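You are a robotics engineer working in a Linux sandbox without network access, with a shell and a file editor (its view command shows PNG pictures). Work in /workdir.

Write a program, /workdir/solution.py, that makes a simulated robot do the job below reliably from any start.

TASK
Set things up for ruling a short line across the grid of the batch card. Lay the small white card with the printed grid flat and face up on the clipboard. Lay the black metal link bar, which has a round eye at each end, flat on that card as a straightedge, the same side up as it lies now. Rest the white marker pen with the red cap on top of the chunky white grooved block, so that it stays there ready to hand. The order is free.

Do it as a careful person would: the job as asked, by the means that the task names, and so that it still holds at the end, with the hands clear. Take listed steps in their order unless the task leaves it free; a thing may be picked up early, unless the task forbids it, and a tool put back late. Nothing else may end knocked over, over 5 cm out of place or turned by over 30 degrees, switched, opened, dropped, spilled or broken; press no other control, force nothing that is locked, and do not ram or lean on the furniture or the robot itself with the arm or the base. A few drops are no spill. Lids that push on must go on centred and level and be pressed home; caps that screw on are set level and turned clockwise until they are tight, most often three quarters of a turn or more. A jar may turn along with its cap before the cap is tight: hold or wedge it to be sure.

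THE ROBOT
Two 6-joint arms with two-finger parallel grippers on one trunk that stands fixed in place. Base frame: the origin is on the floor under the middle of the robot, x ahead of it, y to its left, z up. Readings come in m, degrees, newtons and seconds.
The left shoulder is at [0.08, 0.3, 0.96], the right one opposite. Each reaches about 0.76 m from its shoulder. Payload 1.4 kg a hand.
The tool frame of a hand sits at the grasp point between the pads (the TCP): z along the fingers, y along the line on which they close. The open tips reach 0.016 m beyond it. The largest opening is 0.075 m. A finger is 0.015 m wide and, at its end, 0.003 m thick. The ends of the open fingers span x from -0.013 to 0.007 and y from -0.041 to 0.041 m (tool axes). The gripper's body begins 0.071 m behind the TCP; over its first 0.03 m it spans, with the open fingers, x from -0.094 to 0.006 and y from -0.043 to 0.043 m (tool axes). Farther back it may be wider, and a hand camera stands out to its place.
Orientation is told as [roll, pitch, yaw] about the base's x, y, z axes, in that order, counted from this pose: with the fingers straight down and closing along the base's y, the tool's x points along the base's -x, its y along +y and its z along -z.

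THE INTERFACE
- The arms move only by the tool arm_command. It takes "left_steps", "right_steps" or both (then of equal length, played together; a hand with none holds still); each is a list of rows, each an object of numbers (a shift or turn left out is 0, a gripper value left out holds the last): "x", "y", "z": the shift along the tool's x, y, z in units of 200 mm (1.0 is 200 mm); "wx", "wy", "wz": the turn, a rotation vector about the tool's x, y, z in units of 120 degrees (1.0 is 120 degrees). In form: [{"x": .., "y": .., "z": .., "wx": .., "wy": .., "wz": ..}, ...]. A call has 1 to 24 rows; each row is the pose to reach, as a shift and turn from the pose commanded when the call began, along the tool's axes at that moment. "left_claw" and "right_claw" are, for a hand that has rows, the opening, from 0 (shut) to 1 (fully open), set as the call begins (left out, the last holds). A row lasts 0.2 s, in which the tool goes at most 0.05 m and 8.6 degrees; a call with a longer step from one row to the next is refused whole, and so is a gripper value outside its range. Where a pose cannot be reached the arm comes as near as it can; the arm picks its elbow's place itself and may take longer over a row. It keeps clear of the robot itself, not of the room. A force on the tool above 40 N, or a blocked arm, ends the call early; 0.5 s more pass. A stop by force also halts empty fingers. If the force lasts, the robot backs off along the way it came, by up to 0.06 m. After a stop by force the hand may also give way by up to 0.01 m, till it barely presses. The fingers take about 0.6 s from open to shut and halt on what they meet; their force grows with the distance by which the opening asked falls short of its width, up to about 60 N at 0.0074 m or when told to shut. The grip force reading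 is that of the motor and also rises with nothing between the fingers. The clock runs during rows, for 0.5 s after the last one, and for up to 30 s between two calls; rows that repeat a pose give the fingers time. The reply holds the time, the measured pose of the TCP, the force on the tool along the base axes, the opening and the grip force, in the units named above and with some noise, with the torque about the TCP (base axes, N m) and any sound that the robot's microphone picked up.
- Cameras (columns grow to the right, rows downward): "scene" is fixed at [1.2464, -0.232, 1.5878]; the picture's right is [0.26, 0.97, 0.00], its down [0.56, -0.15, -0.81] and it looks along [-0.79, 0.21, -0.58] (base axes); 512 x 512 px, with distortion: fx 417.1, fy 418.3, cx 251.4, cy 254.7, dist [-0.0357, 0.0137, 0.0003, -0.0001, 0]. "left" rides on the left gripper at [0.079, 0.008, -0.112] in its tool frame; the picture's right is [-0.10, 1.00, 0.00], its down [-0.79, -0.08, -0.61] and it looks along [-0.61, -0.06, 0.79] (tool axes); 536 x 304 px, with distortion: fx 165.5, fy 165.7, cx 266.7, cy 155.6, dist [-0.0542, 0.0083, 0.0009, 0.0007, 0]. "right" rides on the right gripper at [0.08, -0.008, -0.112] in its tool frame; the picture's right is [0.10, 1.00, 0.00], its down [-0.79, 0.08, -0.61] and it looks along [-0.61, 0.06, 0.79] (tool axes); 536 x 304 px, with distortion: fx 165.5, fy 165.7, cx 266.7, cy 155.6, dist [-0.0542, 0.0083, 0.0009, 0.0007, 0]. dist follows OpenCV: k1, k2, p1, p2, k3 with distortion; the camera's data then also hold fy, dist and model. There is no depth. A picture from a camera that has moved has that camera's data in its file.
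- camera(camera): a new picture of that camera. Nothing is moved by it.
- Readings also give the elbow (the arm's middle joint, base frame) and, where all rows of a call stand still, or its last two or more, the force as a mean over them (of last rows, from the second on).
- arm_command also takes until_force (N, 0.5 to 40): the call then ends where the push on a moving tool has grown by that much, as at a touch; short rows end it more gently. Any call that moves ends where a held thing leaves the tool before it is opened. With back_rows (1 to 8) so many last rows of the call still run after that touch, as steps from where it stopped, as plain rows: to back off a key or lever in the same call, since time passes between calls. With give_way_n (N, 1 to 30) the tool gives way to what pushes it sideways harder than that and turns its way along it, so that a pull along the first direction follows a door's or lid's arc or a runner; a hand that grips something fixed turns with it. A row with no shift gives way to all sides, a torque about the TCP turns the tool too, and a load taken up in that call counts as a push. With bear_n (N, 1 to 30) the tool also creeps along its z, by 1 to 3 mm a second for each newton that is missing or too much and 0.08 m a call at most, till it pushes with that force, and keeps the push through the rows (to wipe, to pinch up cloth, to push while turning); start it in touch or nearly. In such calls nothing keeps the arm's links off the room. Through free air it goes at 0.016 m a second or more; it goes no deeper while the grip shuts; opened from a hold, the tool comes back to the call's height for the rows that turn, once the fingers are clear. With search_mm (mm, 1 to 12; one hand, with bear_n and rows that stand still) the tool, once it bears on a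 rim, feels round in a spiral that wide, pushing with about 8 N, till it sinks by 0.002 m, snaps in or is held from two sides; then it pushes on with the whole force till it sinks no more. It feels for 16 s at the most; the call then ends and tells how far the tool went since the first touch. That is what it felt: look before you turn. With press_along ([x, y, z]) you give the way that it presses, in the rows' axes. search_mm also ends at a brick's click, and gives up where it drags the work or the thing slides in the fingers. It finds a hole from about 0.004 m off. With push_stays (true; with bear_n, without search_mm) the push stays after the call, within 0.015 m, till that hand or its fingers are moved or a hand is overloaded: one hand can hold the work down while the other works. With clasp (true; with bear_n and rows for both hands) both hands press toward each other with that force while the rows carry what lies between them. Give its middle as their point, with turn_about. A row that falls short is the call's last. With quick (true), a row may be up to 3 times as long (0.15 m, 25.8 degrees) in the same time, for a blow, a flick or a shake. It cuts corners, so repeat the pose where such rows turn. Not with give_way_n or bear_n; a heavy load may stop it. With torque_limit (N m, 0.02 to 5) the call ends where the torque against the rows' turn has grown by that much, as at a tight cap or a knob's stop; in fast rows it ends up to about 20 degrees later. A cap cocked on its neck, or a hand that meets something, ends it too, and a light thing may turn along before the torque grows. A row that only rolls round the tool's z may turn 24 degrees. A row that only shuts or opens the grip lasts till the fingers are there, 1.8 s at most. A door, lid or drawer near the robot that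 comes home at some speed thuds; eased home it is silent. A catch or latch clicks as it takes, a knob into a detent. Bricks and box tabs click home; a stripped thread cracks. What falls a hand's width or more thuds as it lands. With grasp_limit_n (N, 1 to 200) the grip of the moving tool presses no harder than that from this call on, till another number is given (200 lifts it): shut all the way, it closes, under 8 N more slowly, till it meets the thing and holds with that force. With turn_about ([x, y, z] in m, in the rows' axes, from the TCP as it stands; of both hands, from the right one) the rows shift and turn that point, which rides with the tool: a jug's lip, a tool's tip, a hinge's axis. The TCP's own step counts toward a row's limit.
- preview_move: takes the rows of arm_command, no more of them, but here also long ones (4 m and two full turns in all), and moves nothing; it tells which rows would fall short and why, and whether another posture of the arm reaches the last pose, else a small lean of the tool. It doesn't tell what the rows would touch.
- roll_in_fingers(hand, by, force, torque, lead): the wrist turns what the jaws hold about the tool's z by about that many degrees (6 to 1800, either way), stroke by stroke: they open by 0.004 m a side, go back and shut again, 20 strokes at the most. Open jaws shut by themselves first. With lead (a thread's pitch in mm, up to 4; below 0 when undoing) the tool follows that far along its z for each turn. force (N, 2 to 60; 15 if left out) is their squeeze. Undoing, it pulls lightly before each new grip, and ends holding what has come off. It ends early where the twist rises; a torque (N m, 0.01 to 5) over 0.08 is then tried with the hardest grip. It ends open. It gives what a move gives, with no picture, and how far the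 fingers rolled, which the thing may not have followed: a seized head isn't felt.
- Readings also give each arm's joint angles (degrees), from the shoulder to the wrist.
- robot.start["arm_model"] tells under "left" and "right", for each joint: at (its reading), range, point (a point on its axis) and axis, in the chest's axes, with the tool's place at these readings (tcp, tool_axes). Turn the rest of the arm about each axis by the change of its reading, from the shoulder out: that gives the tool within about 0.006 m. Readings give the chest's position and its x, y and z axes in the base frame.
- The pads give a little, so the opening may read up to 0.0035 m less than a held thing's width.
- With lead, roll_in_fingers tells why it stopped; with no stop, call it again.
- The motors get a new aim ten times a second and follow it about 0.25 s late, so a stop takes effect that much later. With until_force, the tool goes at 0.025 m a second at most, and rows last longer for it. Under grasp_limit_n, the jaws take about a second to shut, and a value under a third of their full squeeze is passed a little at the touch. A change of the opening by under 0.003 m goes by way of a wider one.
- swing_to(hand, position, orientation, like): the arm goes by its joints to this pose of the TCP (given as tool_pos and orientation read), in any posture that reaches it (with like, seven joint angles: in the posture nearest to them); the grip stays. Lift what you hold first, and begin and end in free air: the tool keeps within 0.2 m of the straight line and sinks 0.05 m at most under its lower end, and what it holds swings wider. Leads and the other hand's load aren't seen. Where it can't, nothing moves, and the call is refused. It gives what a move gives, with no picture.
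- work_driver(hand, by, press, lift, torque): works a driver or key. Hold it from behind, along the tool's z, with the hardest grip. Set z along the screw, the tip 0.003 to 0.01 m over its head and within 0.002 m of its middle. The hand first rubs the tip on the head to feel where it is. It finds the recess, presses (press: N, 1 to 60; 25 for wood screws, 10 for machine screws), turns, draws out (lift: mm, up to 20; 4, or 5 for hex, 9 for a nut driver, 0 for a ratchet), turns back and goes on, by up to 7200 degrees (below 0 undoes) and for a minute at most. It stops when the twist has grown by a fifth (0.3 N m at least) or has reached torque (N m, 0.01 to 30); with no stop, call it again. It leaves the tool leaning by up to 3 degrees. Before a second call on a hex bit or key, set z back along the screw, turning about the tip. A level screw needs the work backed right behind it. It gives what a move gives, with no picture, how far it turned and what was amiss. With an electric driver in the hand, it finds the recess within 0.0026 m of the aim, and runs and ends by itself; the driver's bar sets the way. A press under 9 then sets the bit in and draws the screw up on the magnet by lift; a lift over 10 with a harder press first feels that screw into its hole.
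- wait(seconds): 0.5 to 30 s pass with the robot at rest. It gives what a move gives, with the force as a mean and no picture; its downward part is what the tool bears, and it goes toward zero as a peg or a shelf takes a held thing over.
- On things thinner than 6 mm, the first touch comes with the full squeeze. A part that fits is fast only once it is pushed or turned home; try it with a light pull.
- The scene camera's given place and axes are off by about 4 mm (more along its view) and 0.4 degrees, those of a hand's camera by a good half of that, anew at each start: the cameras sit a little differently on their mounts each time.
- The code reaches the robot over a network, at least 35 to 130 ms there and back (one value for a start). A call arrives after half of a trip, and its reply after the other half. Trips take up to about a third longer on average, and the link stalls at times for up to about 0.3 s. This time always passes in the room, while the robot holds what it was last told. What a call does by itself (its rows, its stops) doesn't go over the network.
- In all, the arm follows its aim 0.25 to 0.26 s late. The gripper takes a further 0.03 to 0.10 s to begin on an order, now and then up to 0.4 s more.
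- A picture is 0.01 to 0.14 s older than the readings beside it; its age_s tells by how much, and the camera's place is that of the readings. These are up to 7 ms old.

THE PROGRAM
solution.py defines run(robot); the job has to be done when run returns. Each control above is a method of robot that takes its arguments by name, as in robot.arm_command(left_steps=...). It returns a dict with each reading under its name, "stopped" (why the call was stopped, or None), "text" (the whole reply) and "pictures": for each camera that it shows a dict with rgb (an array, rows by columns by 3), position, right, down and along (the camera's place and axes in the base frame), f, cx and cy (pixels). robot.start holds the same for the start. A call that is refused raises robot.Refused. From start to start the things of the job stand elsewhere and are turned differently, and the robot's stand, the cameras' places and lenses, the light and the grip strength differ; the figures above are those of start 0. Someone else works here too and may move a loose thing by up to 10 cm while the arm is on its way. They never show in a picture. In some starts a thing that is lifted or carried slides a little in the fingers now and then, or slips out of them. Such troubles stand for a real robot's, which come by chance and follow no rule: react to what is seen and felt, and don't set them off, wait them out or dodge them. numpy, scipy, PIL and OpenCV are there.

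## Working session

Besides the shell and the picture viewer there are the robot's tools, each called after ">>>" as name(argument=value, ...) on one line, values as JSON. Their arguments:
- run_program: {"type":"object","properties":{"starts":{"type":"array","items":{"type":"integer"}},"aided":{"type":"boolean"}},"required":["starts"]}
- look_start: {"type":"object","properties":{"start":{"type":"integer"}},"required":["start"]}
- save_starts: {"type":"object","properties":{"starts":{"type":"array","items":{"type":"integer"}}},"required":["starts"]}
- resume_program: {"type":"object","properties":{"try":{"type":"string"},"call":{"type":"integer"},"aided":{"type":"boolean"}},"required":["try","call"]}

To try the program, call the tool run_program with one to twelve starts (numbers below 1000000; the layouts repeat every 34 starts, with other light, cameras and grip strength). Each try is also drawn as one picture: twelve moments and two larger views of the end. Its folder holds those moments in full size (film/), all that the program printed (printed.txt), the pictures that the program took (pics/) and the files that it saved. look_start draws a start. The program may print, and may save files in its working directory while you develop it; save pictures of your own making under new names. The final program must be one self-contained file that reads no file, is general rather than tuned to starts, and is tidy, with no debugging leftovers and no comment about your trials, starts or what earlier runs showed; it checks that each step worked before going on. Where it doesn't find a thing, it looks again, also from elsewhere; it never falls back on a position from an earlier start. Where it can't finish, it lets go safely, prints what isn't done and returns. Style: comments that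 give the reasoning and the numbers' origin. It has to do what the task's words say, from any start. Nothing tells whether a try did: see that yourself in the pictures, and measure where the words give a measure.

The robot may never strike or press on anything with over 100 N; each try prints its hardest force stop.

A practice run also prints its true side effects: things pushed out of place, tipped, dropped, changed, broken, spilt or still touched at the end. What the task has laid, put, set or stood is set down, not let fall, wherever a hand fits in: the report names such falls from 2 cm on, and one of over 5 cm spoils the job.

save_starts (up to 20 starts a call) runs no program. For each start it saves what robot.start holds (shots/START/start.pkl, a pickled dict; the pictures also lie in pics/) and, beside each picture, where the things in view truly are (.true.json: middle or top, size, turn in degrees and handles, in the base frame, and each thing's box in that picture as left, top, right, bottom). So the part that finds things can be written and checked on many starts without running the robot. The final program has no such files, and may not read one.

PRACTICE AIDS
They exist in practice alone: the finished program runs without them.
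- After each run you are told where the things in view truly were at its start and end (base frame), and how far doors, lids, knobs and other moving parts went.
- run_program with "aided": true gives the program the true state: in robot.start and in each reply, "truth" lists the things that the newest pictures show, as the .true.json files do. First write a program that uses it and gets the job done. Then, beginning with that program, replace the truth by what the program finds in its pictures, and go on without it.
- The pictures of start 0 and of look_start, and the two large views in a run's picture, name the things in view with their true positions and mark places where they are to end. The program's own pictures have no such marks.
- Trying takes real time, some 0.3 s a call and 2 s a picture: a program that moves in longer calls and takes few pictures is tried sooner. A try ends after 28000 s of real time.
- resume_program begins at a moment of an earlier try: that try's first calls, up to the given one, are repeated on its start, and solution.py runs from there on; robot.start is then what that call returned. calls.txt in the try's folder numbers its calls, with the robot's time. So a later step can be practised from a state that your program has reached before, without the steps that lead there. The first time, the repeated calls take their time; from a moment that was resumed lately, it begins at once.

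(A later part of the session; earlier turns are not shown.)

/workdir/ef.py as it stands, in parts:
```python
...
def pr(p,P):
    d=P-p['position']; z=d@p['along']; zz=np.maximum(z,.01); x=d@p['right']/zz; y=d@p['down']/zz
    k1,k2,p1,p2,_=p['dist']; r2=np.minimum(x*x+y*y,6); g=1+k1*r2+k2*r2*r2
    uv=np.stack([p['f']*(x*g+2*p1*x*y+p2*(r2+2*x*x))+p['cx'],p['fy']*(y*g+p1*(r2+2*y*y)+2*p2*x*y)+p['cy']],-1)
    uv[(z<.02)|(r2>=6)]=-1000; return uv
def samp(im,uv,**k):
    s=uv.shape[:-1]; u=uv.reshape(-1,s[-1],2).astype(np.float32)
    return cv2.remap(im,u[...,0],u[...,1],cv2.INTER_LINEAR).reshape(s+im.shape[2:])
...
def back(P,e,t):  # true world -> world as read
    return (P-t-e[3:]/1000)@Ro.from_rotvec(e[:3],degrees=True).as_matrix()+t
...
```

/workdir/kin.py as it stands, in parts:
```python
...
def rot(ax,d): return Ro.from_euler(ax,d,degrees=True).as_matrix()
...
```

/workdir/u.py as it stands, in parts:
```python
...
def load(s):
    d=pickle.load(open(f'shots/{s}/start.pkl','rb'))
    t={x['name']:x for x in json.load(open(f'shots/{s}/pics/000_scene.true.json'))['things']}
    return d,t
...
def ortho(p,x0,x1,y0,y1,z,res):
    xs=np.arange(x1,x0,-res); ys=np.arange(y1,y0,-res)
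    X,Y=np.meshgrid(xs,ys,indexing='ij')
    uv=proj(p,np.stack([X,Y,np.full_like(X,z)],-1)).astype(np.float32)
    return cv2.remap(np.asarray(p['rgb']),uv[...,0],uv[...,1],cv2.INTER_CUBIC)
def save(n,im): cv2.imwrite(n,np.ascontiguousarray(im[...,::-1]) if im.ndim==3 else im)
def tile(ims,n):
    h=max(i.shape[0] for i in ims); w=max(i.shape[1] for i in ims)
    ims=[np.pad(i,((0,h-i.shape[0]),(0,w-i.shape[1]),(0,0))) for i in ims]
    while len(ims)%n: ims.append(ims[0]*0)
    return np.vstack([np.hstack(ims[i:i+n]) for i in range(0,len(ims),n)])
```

View /workdir/start0/pics/000_scene.png

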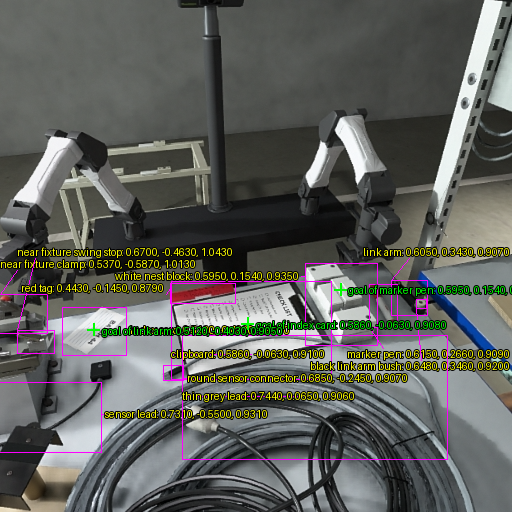

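View /workdir/v/f4.png

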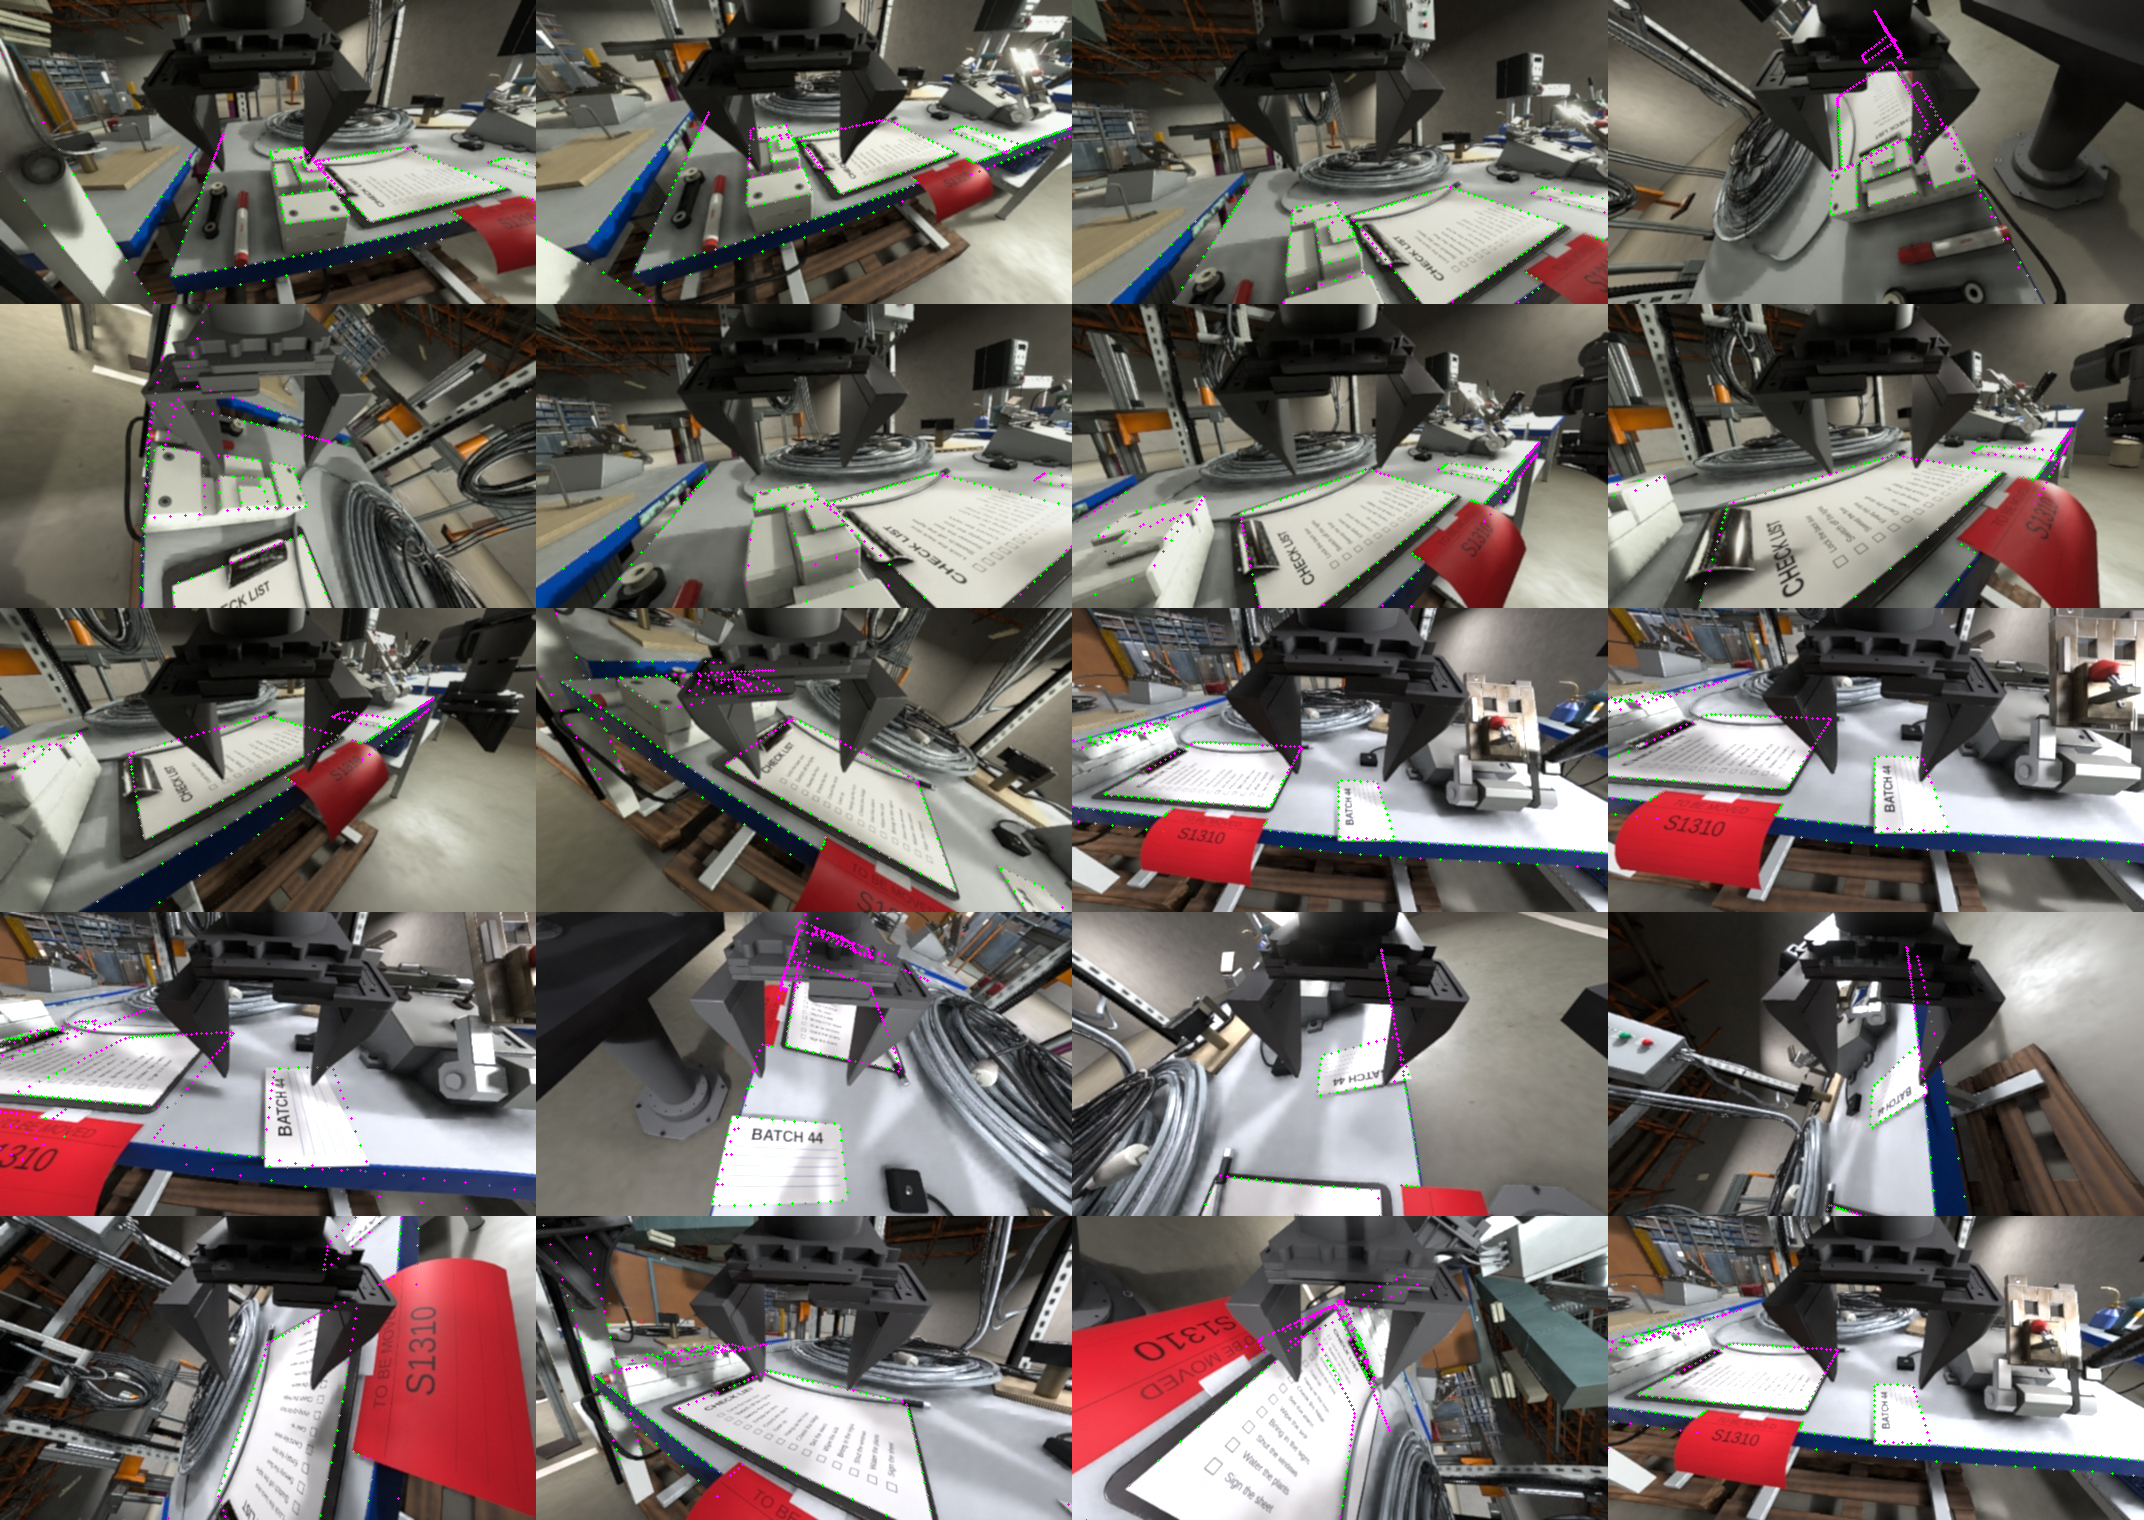

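```bash
cd /workdir && cat shots/0/pics/000_scene.true.json | head -c 5000; python -c "
import pickle; print(pickle.load(open('v/g.pkl','rb')))"
```

```text
{"time_s": 0.0, "things": [{"name": "index card", "centre": [0.512, -0.403, 0.901], "size": [0.127, 0.076, 0.002], "yaw": -42.0, "tilt": 0, "foot_top_z": [0.9, 0.902], "box": [62, 307, 126, 355]}, {"name": "clipboard", "centre": [0.586, -0.063, 0.91], "size": [0.228, 0.32, 0.018], "yaw": 2.0, "tilt": 0, "foot_top_z": [0.9, 0.919], "box": [171, 281, 331, 379]}, {"name": "link arm", "centre": [0.605, 0.343, 0.907], "size": [0.119, 0.032, 0.014], "yaw": 4.0, "tilt": 0, "foot_top_z": [0.9, 0.914], "box": [391, 280, 427, 315]}, {"name": "marker pen", "centre": [0.615, 0.266, 0.909], "size": [0.135, 0.02, 0.018], "yaw": 173.0, "tilt": 0, "foot_top_z": [0.9, 0.918], "box": [369, 284, 397, 327]}, {"name": "white nest block", "centre": [0.595, 0.154, 0.935], "size": [0.214, 0.08, 0.071], "yaw": 0.0, "tilt": 0, "foot_top_z": [0.9, 0.971], "box": [305, 263, 377, 345]}, {"name": "near fixture clamp", "centre": [0.537, -0.587, 1.013], "handles": [[0.507, -0.639, 1.044]], "moves": "turns", "axis": [0.0, -1.0, 0.0], "pivot": [0.508, -0.643, 0.942], "now": 31.0, "shut_open": [0.0, 95.0], "box": [-12, 294, 47, 333]}, {"name": "black link arm bush", "centre": [0.648, 0.346, 0.92], "moves": "slides", "axis": [0.0, 0.0, -1.0], "now": 0.0, "shut_open": [0.0, 0.01], "box": [416, 299, 426, 308]}, {"name": "near fixture swing stop", "centre": [0.67, -0.463, 1.043], "handles": [[0.674, -0.475, 1.066]], "moves": "turns", "axis": [-0.35, 0.0, 0.94], "pivot": [0.681, -0.475, 1.03], "now": -90.0, "shut_open": [-90.0, 0.0], "box": [17, 330, 54, 353]}, {"name": "red tag", "centre": [0.443, -0.145, 0.879], "size": [0.094, 0.16, 0.047], "yaw": 0.0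, "tilt": 0, "foot_top_z": [0.856, 0.903], "box": [170, 283, 235, 303]}, {"name": "sensor lead", "centre": [0.731, -0.55, 0.931], "corners": [[0.704, -0.406, 0.904], [0.674, -0.389, 0.907], [0.689, -0.665, 1.013], [0.73, -0.651, 0.96]], "top_z": 1.018, "box": [-12, 382, 101, 452]}, {"name": "thin grey lead", "centre": [0.744, 0.065, 0.906], "corners": [[0.836, 0.229, 0.903], [0.644, -0.117, 0.908], [0.679, -0.224, 0.908], [0.98, 0.178, 0.904]], "top_z": 0.908, "box": [182, 335, 447, 459]}, {"name": "round sensor connector", "centre": [0.685, -0.245, 0.907], "size": [0.019, 0.042, 0.014], "yaw": 9.0, "tilt": 4, "foot_top_z": [0.9, 0.915], "box": [163, 365, 183, 380]}]}{'front': 0.5, 'left': np.float64(0.40985), 'band': np.float64(0.03857), 'pw': np.float64(0.10554), 'p0': np.float64(-0.15437), 'p1': np.float64(0.14312), 'pz': np.float64(0.0042), 'H': np.float64(0.05794), 'h2': np.float64(0.06512), 'h3': np.float64(0.07117), 'ex': np.float64(0.05617), 'mx': np.float64(0.04125), 'y2': np.float64(-0.00353), 'px': np.float64(0.01853), 'py0': np.float64(0.01184), 'L': np.float64(0.10922), 'W': np.float64(0.03987), 'b2': np.float64(0.49422), 'tag0': np.float64(-0.17469), 'tag1': np.float64(-0.01595), 'tagx': np.float64(0.51799), 'post0': np.float64(0.50781), 'post1': np.float64(0.55665), 'posty': np.float64(0.50861)}
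```

```bash
cd /workdir && cat > lay.py <<'E'
from u import *
from kin import *
ims=[]
for s in range(34):
    d,T=load(s)
    o=np.array(T['red tag']['centre'][:2])-[.493,-.095]
    f=lambda n:(f"({T[n]['centre'][0]:.3f},{T[n]['centre'][1]:.3f},{T[n]['yaw']:4.0f})" if n in T else '?')
    print(s,o.round(2),'L',f('link arm'),'M',f('marker pen'),'B',f('white nest block'),'C',f('index card'))
    im=np.full((300,300,3),255,np.uint8); px=lambda P:np.round(np.stack([(.56-np.asarray(P)[...,1])*650,(.86-np.asarray(P)[...,0])*650],-1)).astype(np.int32)
    cv2.fillConvexPoly(im,px(np.array([(.5,.41),(1,.41),(1,-.5),(.5,-.5)])+o),(210,210,210))
    cv2.fillConvexPoly(im,px(np.array([(.507,.505),(.557,.505),(.557,.56),(.507,.56)])+o),(100,100,100))
    for n,c in(('link arm',(0,0,0)),('marker pen',(255,0,0)),('white nest block',(0,150,0))):
        if n not in T: continue
        t=T[n]; R=rot('z',t['yaw'])[:2,:2]; P=np.array([(1,1),(1,-1),(-1,-1),(-1,1)])*np.array(t['size'][:2])/2@R.T+t['centre'][:2]
        cv2.polylines(im,[px(P)],True,c,1); cv2.circle(im,tuple(px(R@[.043,.0 if n!='white nest block' else .02]+t['centre'][:2]).tolist()),5,c,-1)
    for r in(.5,.6,.7): cv2.circle(im,tuple(px([.06,.3]).tolist()),int((r-.06)*650),(0,0,255),1)
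    cv2.putText(im,str(s),(5,20),0,.7,(0,0,0),2); im[:,-1]=0; im[-1]=0; ims.append(im)
save('v/lay.png',tile(ims,7))
E
python lay.py
```

```text
0 [-0.05 -0.05] L (0.605,0.343,   4) M (0.615,0.266, 173) B (0.595,0.154,   0) C (0.512,-0.403, -42)
1 [0.   0.05] L (0.666,0.434,  12) M (0.570,0.341,  -4) B (0.645,0.254,   0) C (0.591,-0.263,-143)
2 [0. 0.] L (0.732,0.357,-155) M (0.563,0.312,-176) B (0.645,0.204,   0) C (0.606,-0.314, 168)
3 [-0.05  0.05] L (0.627,0.421, 175) M (0.507,0.397, -88) B (0.542,0.268,-180) C (0.521,-0.278, -53)
4 [-0.05  0.  ] L (0.557,0.365,   0) M (0.517,0.317,  -1) B (0.559,0.217, 176) C (0.510,-0.315,   5)
5 [-0.05 -0.05] L (0.616,0.334,   5) M (0.559,0.255,   1) B (0.594,0.166, 172) C (0.515,-0.326, -84)
6 [-0.05  0.  ] L (0.644,0.381,  -2) M (0.570,0.300,   0) B (0.577,0.224, 173) C (0.557,-0.265, 176)
7 [0. 0.] L (0.726,0.373,-175) M (0.637,0.313,-179) B (0.634,0.239,   5) C (0.567,-0.384,-160)
8 [0. 0.] L (0.653,0.348,   5) M (0.620,0.300,   0) B (0.633,0.212,  -2) C (0.575,-0.338,  32)
9 [0. 0.] L (0.562,0.357,  11) M (0.717,0.363,-138) B (0.647,0.223,  -1) C (0.578,-0.349,  47)
10 [0.   0.05] L (0.672,0.422,  27) M (0.620,0.350,   0) B (0.597,0.283, 180) C (0.588,-0.237,  88)
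11 [0. 0.] L (0.643,0.373, 141) M (0.620,0.300,   0) B (0.645,0.204,   0) C (0.577,-0.312, -64)
12 [ 0.   -0.05] L (0.657,0.320, -14) M (0.568,0.244, 171) B (0.645,0.154,   0) C (0.605,-0.337, -37)
13 [0. 0.] L (0.578,0.375,   1) M (0.685,0.339,  68) B (0.645,0.204,   0) C (0.594,-0.314,  91)
14 [0. 0.] L (0.569,0.341,  95) M (0.701,0.311, 172) B (0.645,0.204,   0) C (0.554,-0.344, 141)
15 [-0.05 -0.05] L (0.527,0.312, 171) M (0.519,0.252,-171) B (0.595,0.154,   0) C (0.519,-0.430, -30)
16 [-0.05  0.  ] L (0.541,0.374, 168) M (0.570,0.300,   0) B (0.586,0.219,-178) C (0.518,-0.308,  78)
17 [0. 0.] L (0.744,0.388, 176) M (0.697,0.307, 166) B (0.645,0.204,   0) C (0.569,-0.389,  96)
18 [0. 0.] L (0.690,0.377,-168) M (0.596,0.358, -90) B (0.584,0.218,   2) C (0.555,-0.358, 174)
19 [ 0.   -0.05] L (0.583,0.279, -31) M (0.701,0.290, -79) B (0.645,0.154,   0) C (0.576,-0.417, -67)
20 [0.05 0.  ] L (0.602,0.390, -10) M (0.741,0.297,  -9) B (0.695,0.204,   0) C (0.679,-0.301, -87)
21 [-0.05  0.05] L (0.686,0.399, 167) M (0.529,0.348,  25) B (0.595,0.254,   0) C (0.540,-0.253,  55)
22 [0.05 0.  ] L (0.620,0.370, -22) M (0.725,0.330, -86) B (0.695,0.204,   0) C (0.621,-0.316,  45)
23 [0. 0.] L (0.651,0.357,  18) M (0.598,0.280,-179) B (0.645,0.204,   0) C (0.573,-0.289, 168)
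24 [0.   0.05] L (0.607,0.415,   0) M (0.586,0.351,  16) B (0.645,0.254,   0) C (0.592,-0.254,-128)
25 [-0.05  0.05] L (0.681,0.409,  49) M (0.516,0.364,   5) B (0.595,0.254,   0) C (0.530,-0.310,-108)
26 [0. 0.] L (0.652,0.386,   1) M (0.638,0.298, 177) B (0.645,0.204,   0) C (0.601,-0.288, 102)
27 [0. 0.] L (0.546,0.371, 171) M (0.649,0.307, 178) B (0.588,0.217,   7) C (0.608,-0.364,  59)
28 [-0.05 -0.05] L (0.527,0.315, 152) M (0.670,0.275,-138) B (0.595,0.154,   0) C (0.548,-0.361, 172)
29 [ 0.   -0.05] L (0.702,0.308, 177) M (0.577,0.279,  56) B (0.645,0.154,   0) C (0.587,-0.317,-121)
30 [0.05 0.05] L (0.590,0.372,  65) M (0.730,0.342,  -6) B (0.695,0.254,   0) C (0.624,-0.326,  89)
31 [-0.05 -0.05] L (0.509,0.327, -23) M (0.570,0.250,   0) B (0.595,0.154,   0) C (0.538,-0.380,-113)
32 [0. 0.] L (0.596,0.374,   0) M (0.620,0.300,   0) B (0.614,0.220,  -4) C (0.553,-0.286,  -9)
33 [0.05 0.  ] L (0.711,0.375, 146) M (0.585,0.332,  74) B (0.695,0.204,   0) C (0.633,-0.254,-177)
```

View /workdir/v/lay.png

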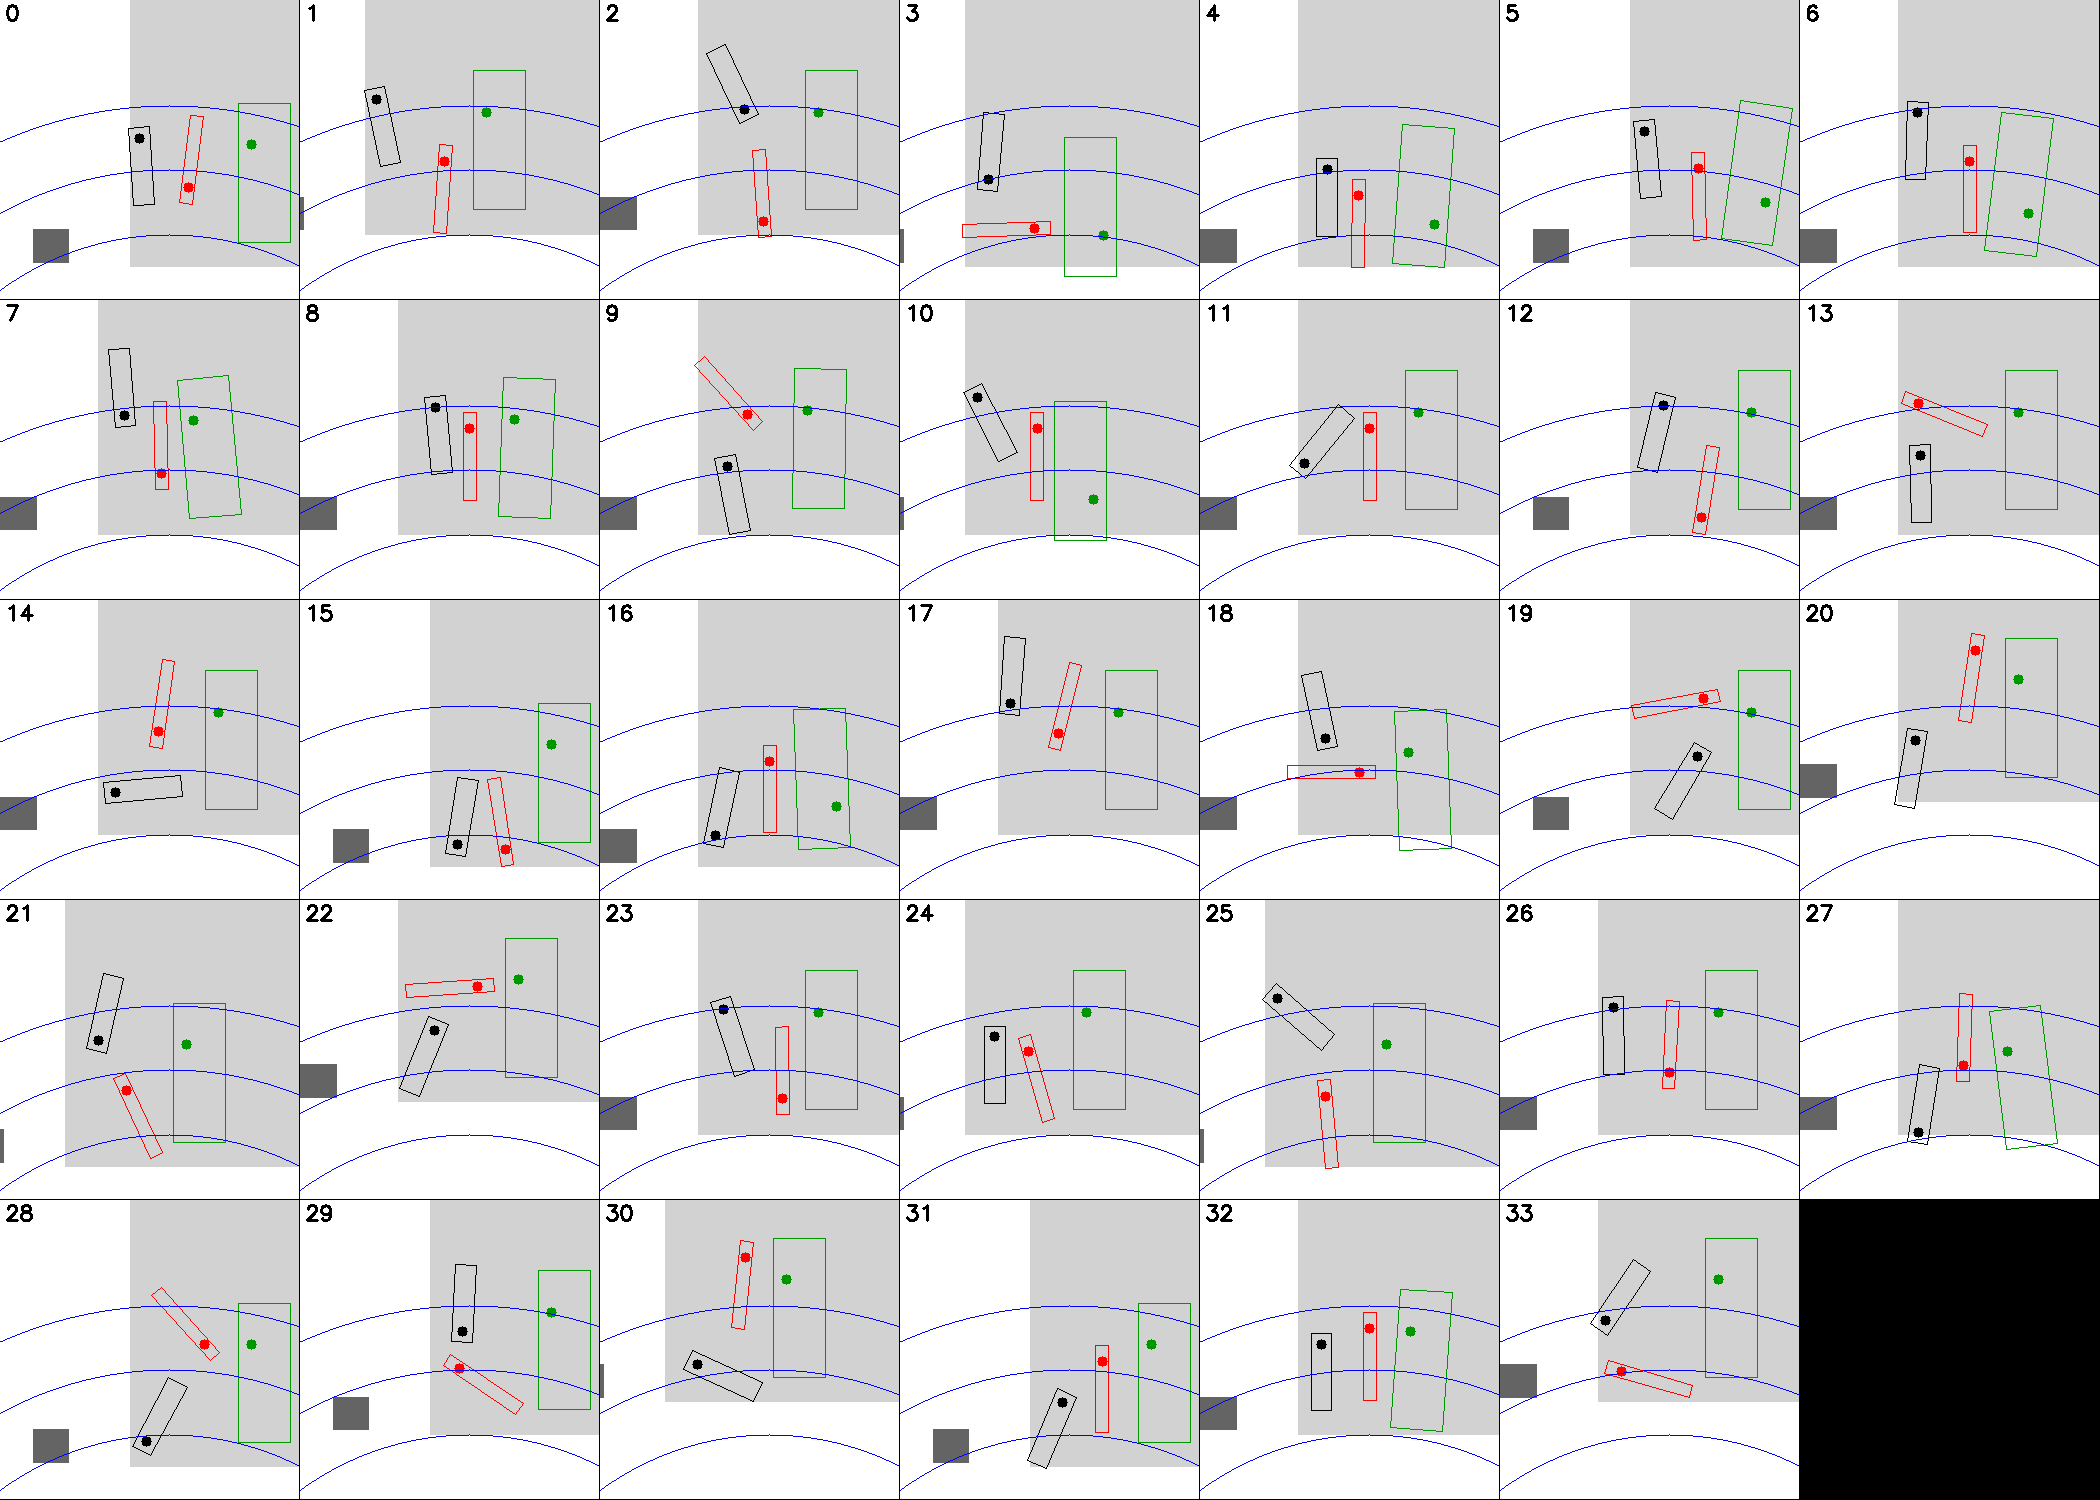

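```bash
cd /workdir && python -c "
from u import *
ims=[]
for s in (0,3,4,5,6,7,10,13,17,21,24,30):
    d,T=load(s); p=d['pictures']['scene']; print(s,np.round(p['position'],2),T['clipboard']['centre'],T['clipboard']['yaw'])
    ims.append(ortho(p,.38,.88,-.55,.55,.9,.002))
save('v/a.png',tile(ims,3))
for s in range(34):
    d,T=load(s); o=np.array(T['red tag']['centre'][:2])-[.493,-.095]; c=np.array(T['clipboard']['centre'][:2])-o
    if abs(c-[.636,-.013]).max()>.002: print(s,c,T['clipboard']['yaw'],T['clipboard']['tilt'],T['clipboard']['foot_top_z'])
"
```

```text
0 [ 1.25 -0.23  1.59] [0.586, -0.063, 0.91] 2.0
3 [ 0.5  -0.74  1.62] [0.555, 0.046, 0.91] 179.0
4 [ 0.2  -0.52  1.79] [0.586, -0.012, 0.91] 2.0
5 [0.89 0.53 1.66] [0.561, -0.071, 0.91] -179.0
6 [1.49 0.5  1.65] [0.585, -0.012, 0.91] 2.0
7 [1.03 0.57 1.63] [0.615, -0.003, 0.91] 1.0
10 [0.07 0.57 1.67] [0.636, 0.038, 0.91] 2.0
13 [1.27 0.33 1.49] [0.636, -0.013, 0.91] 2.0
17 [0.13 0.41 1.82] [0.636, -0.013, 0.91] 2.0
21 [0.19 0.58 1.72] [0.586, 0.037, 0.91] 2.0
24 [ 0.84 -0.87  1.81] [0.636, 0.037, 0.91] 2.0
30 [ 0.25 -0.45  1.75] [0.686, 0.037, 0.91] 2.0
3 [ 0.605 -0.004] 179.0 1 [0.9, 0.921]
5 [ 0.611 -0.021] -179.0 1 [0.9, 0.921]
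7 [ 0.615 -0.003] 1.0 1 [0.9, 0.921]
```

View /workdir/v/a.png

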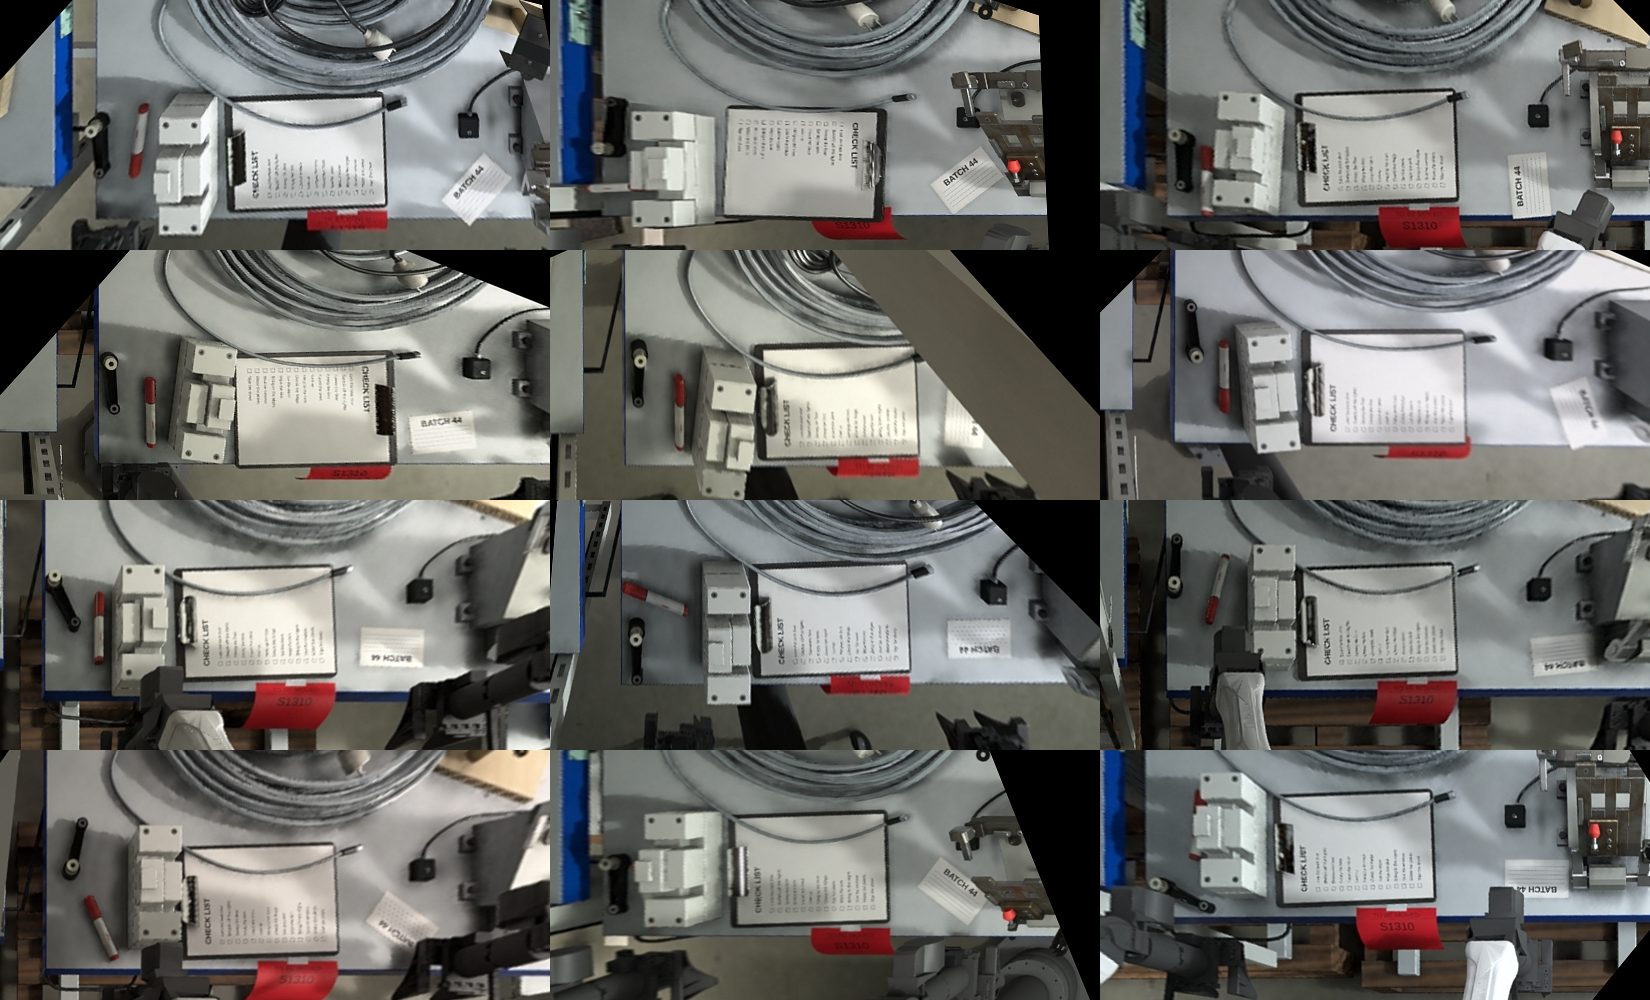

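```bash
cd /workdir && cat > z.py <<'E'
from ef import *
res=[r for r in pickle.load(open('v/res.pkl','rb')) if r[-1]>.42]
ims=[]
for name,z in(('index card',.9015),('link arm',.914),('marker pen',.909)):
    c=[]
    for s,h,p,t,R,T,e,_,n,wt,q in res:
        o=np.array(T[name]['centre']); d=np.array(p['position'])-o; uv=pr(p,back(o[None],e,t))[0]
        if 30<uv[0]<500 and 25<uv[1]<140: c.append((d[2]**2/np.linalg.norm(d)**3,p,t,e,T))
    for _,p,t,e,T in sorted(c,key=lambda a:-a[0])[:6]:
        X,Y=np.meshgrid(np.arange(-.08,.08,.00025),np.arange(.045,-.045,-.00025) if 'card' in name else np.arange(.03,-.03,-.00025))
        P=np.stack([X,Y,X*0],-1)@rot('z',T[name]['yaw']).T+[*T[name]['centre'][:2],z]
        im=samp(p['rgb'],pr(p,back(P,e,t)))
        if 'link' in name: im=(255*(im/255)**.5).astype(np.uint8)
        im[(im.shape[0]//2)%40::40,::40]=(0,0,255); im[im.shape[0]//2,::4]=(0,255,0); im[::4,320]=(0,255,0); ims.append(im)
save('v/a.png',np.vstack([tile(ims[:6],3),tile(ims[6:],3)]))
E
python z.py
```

```text
(no output)
```

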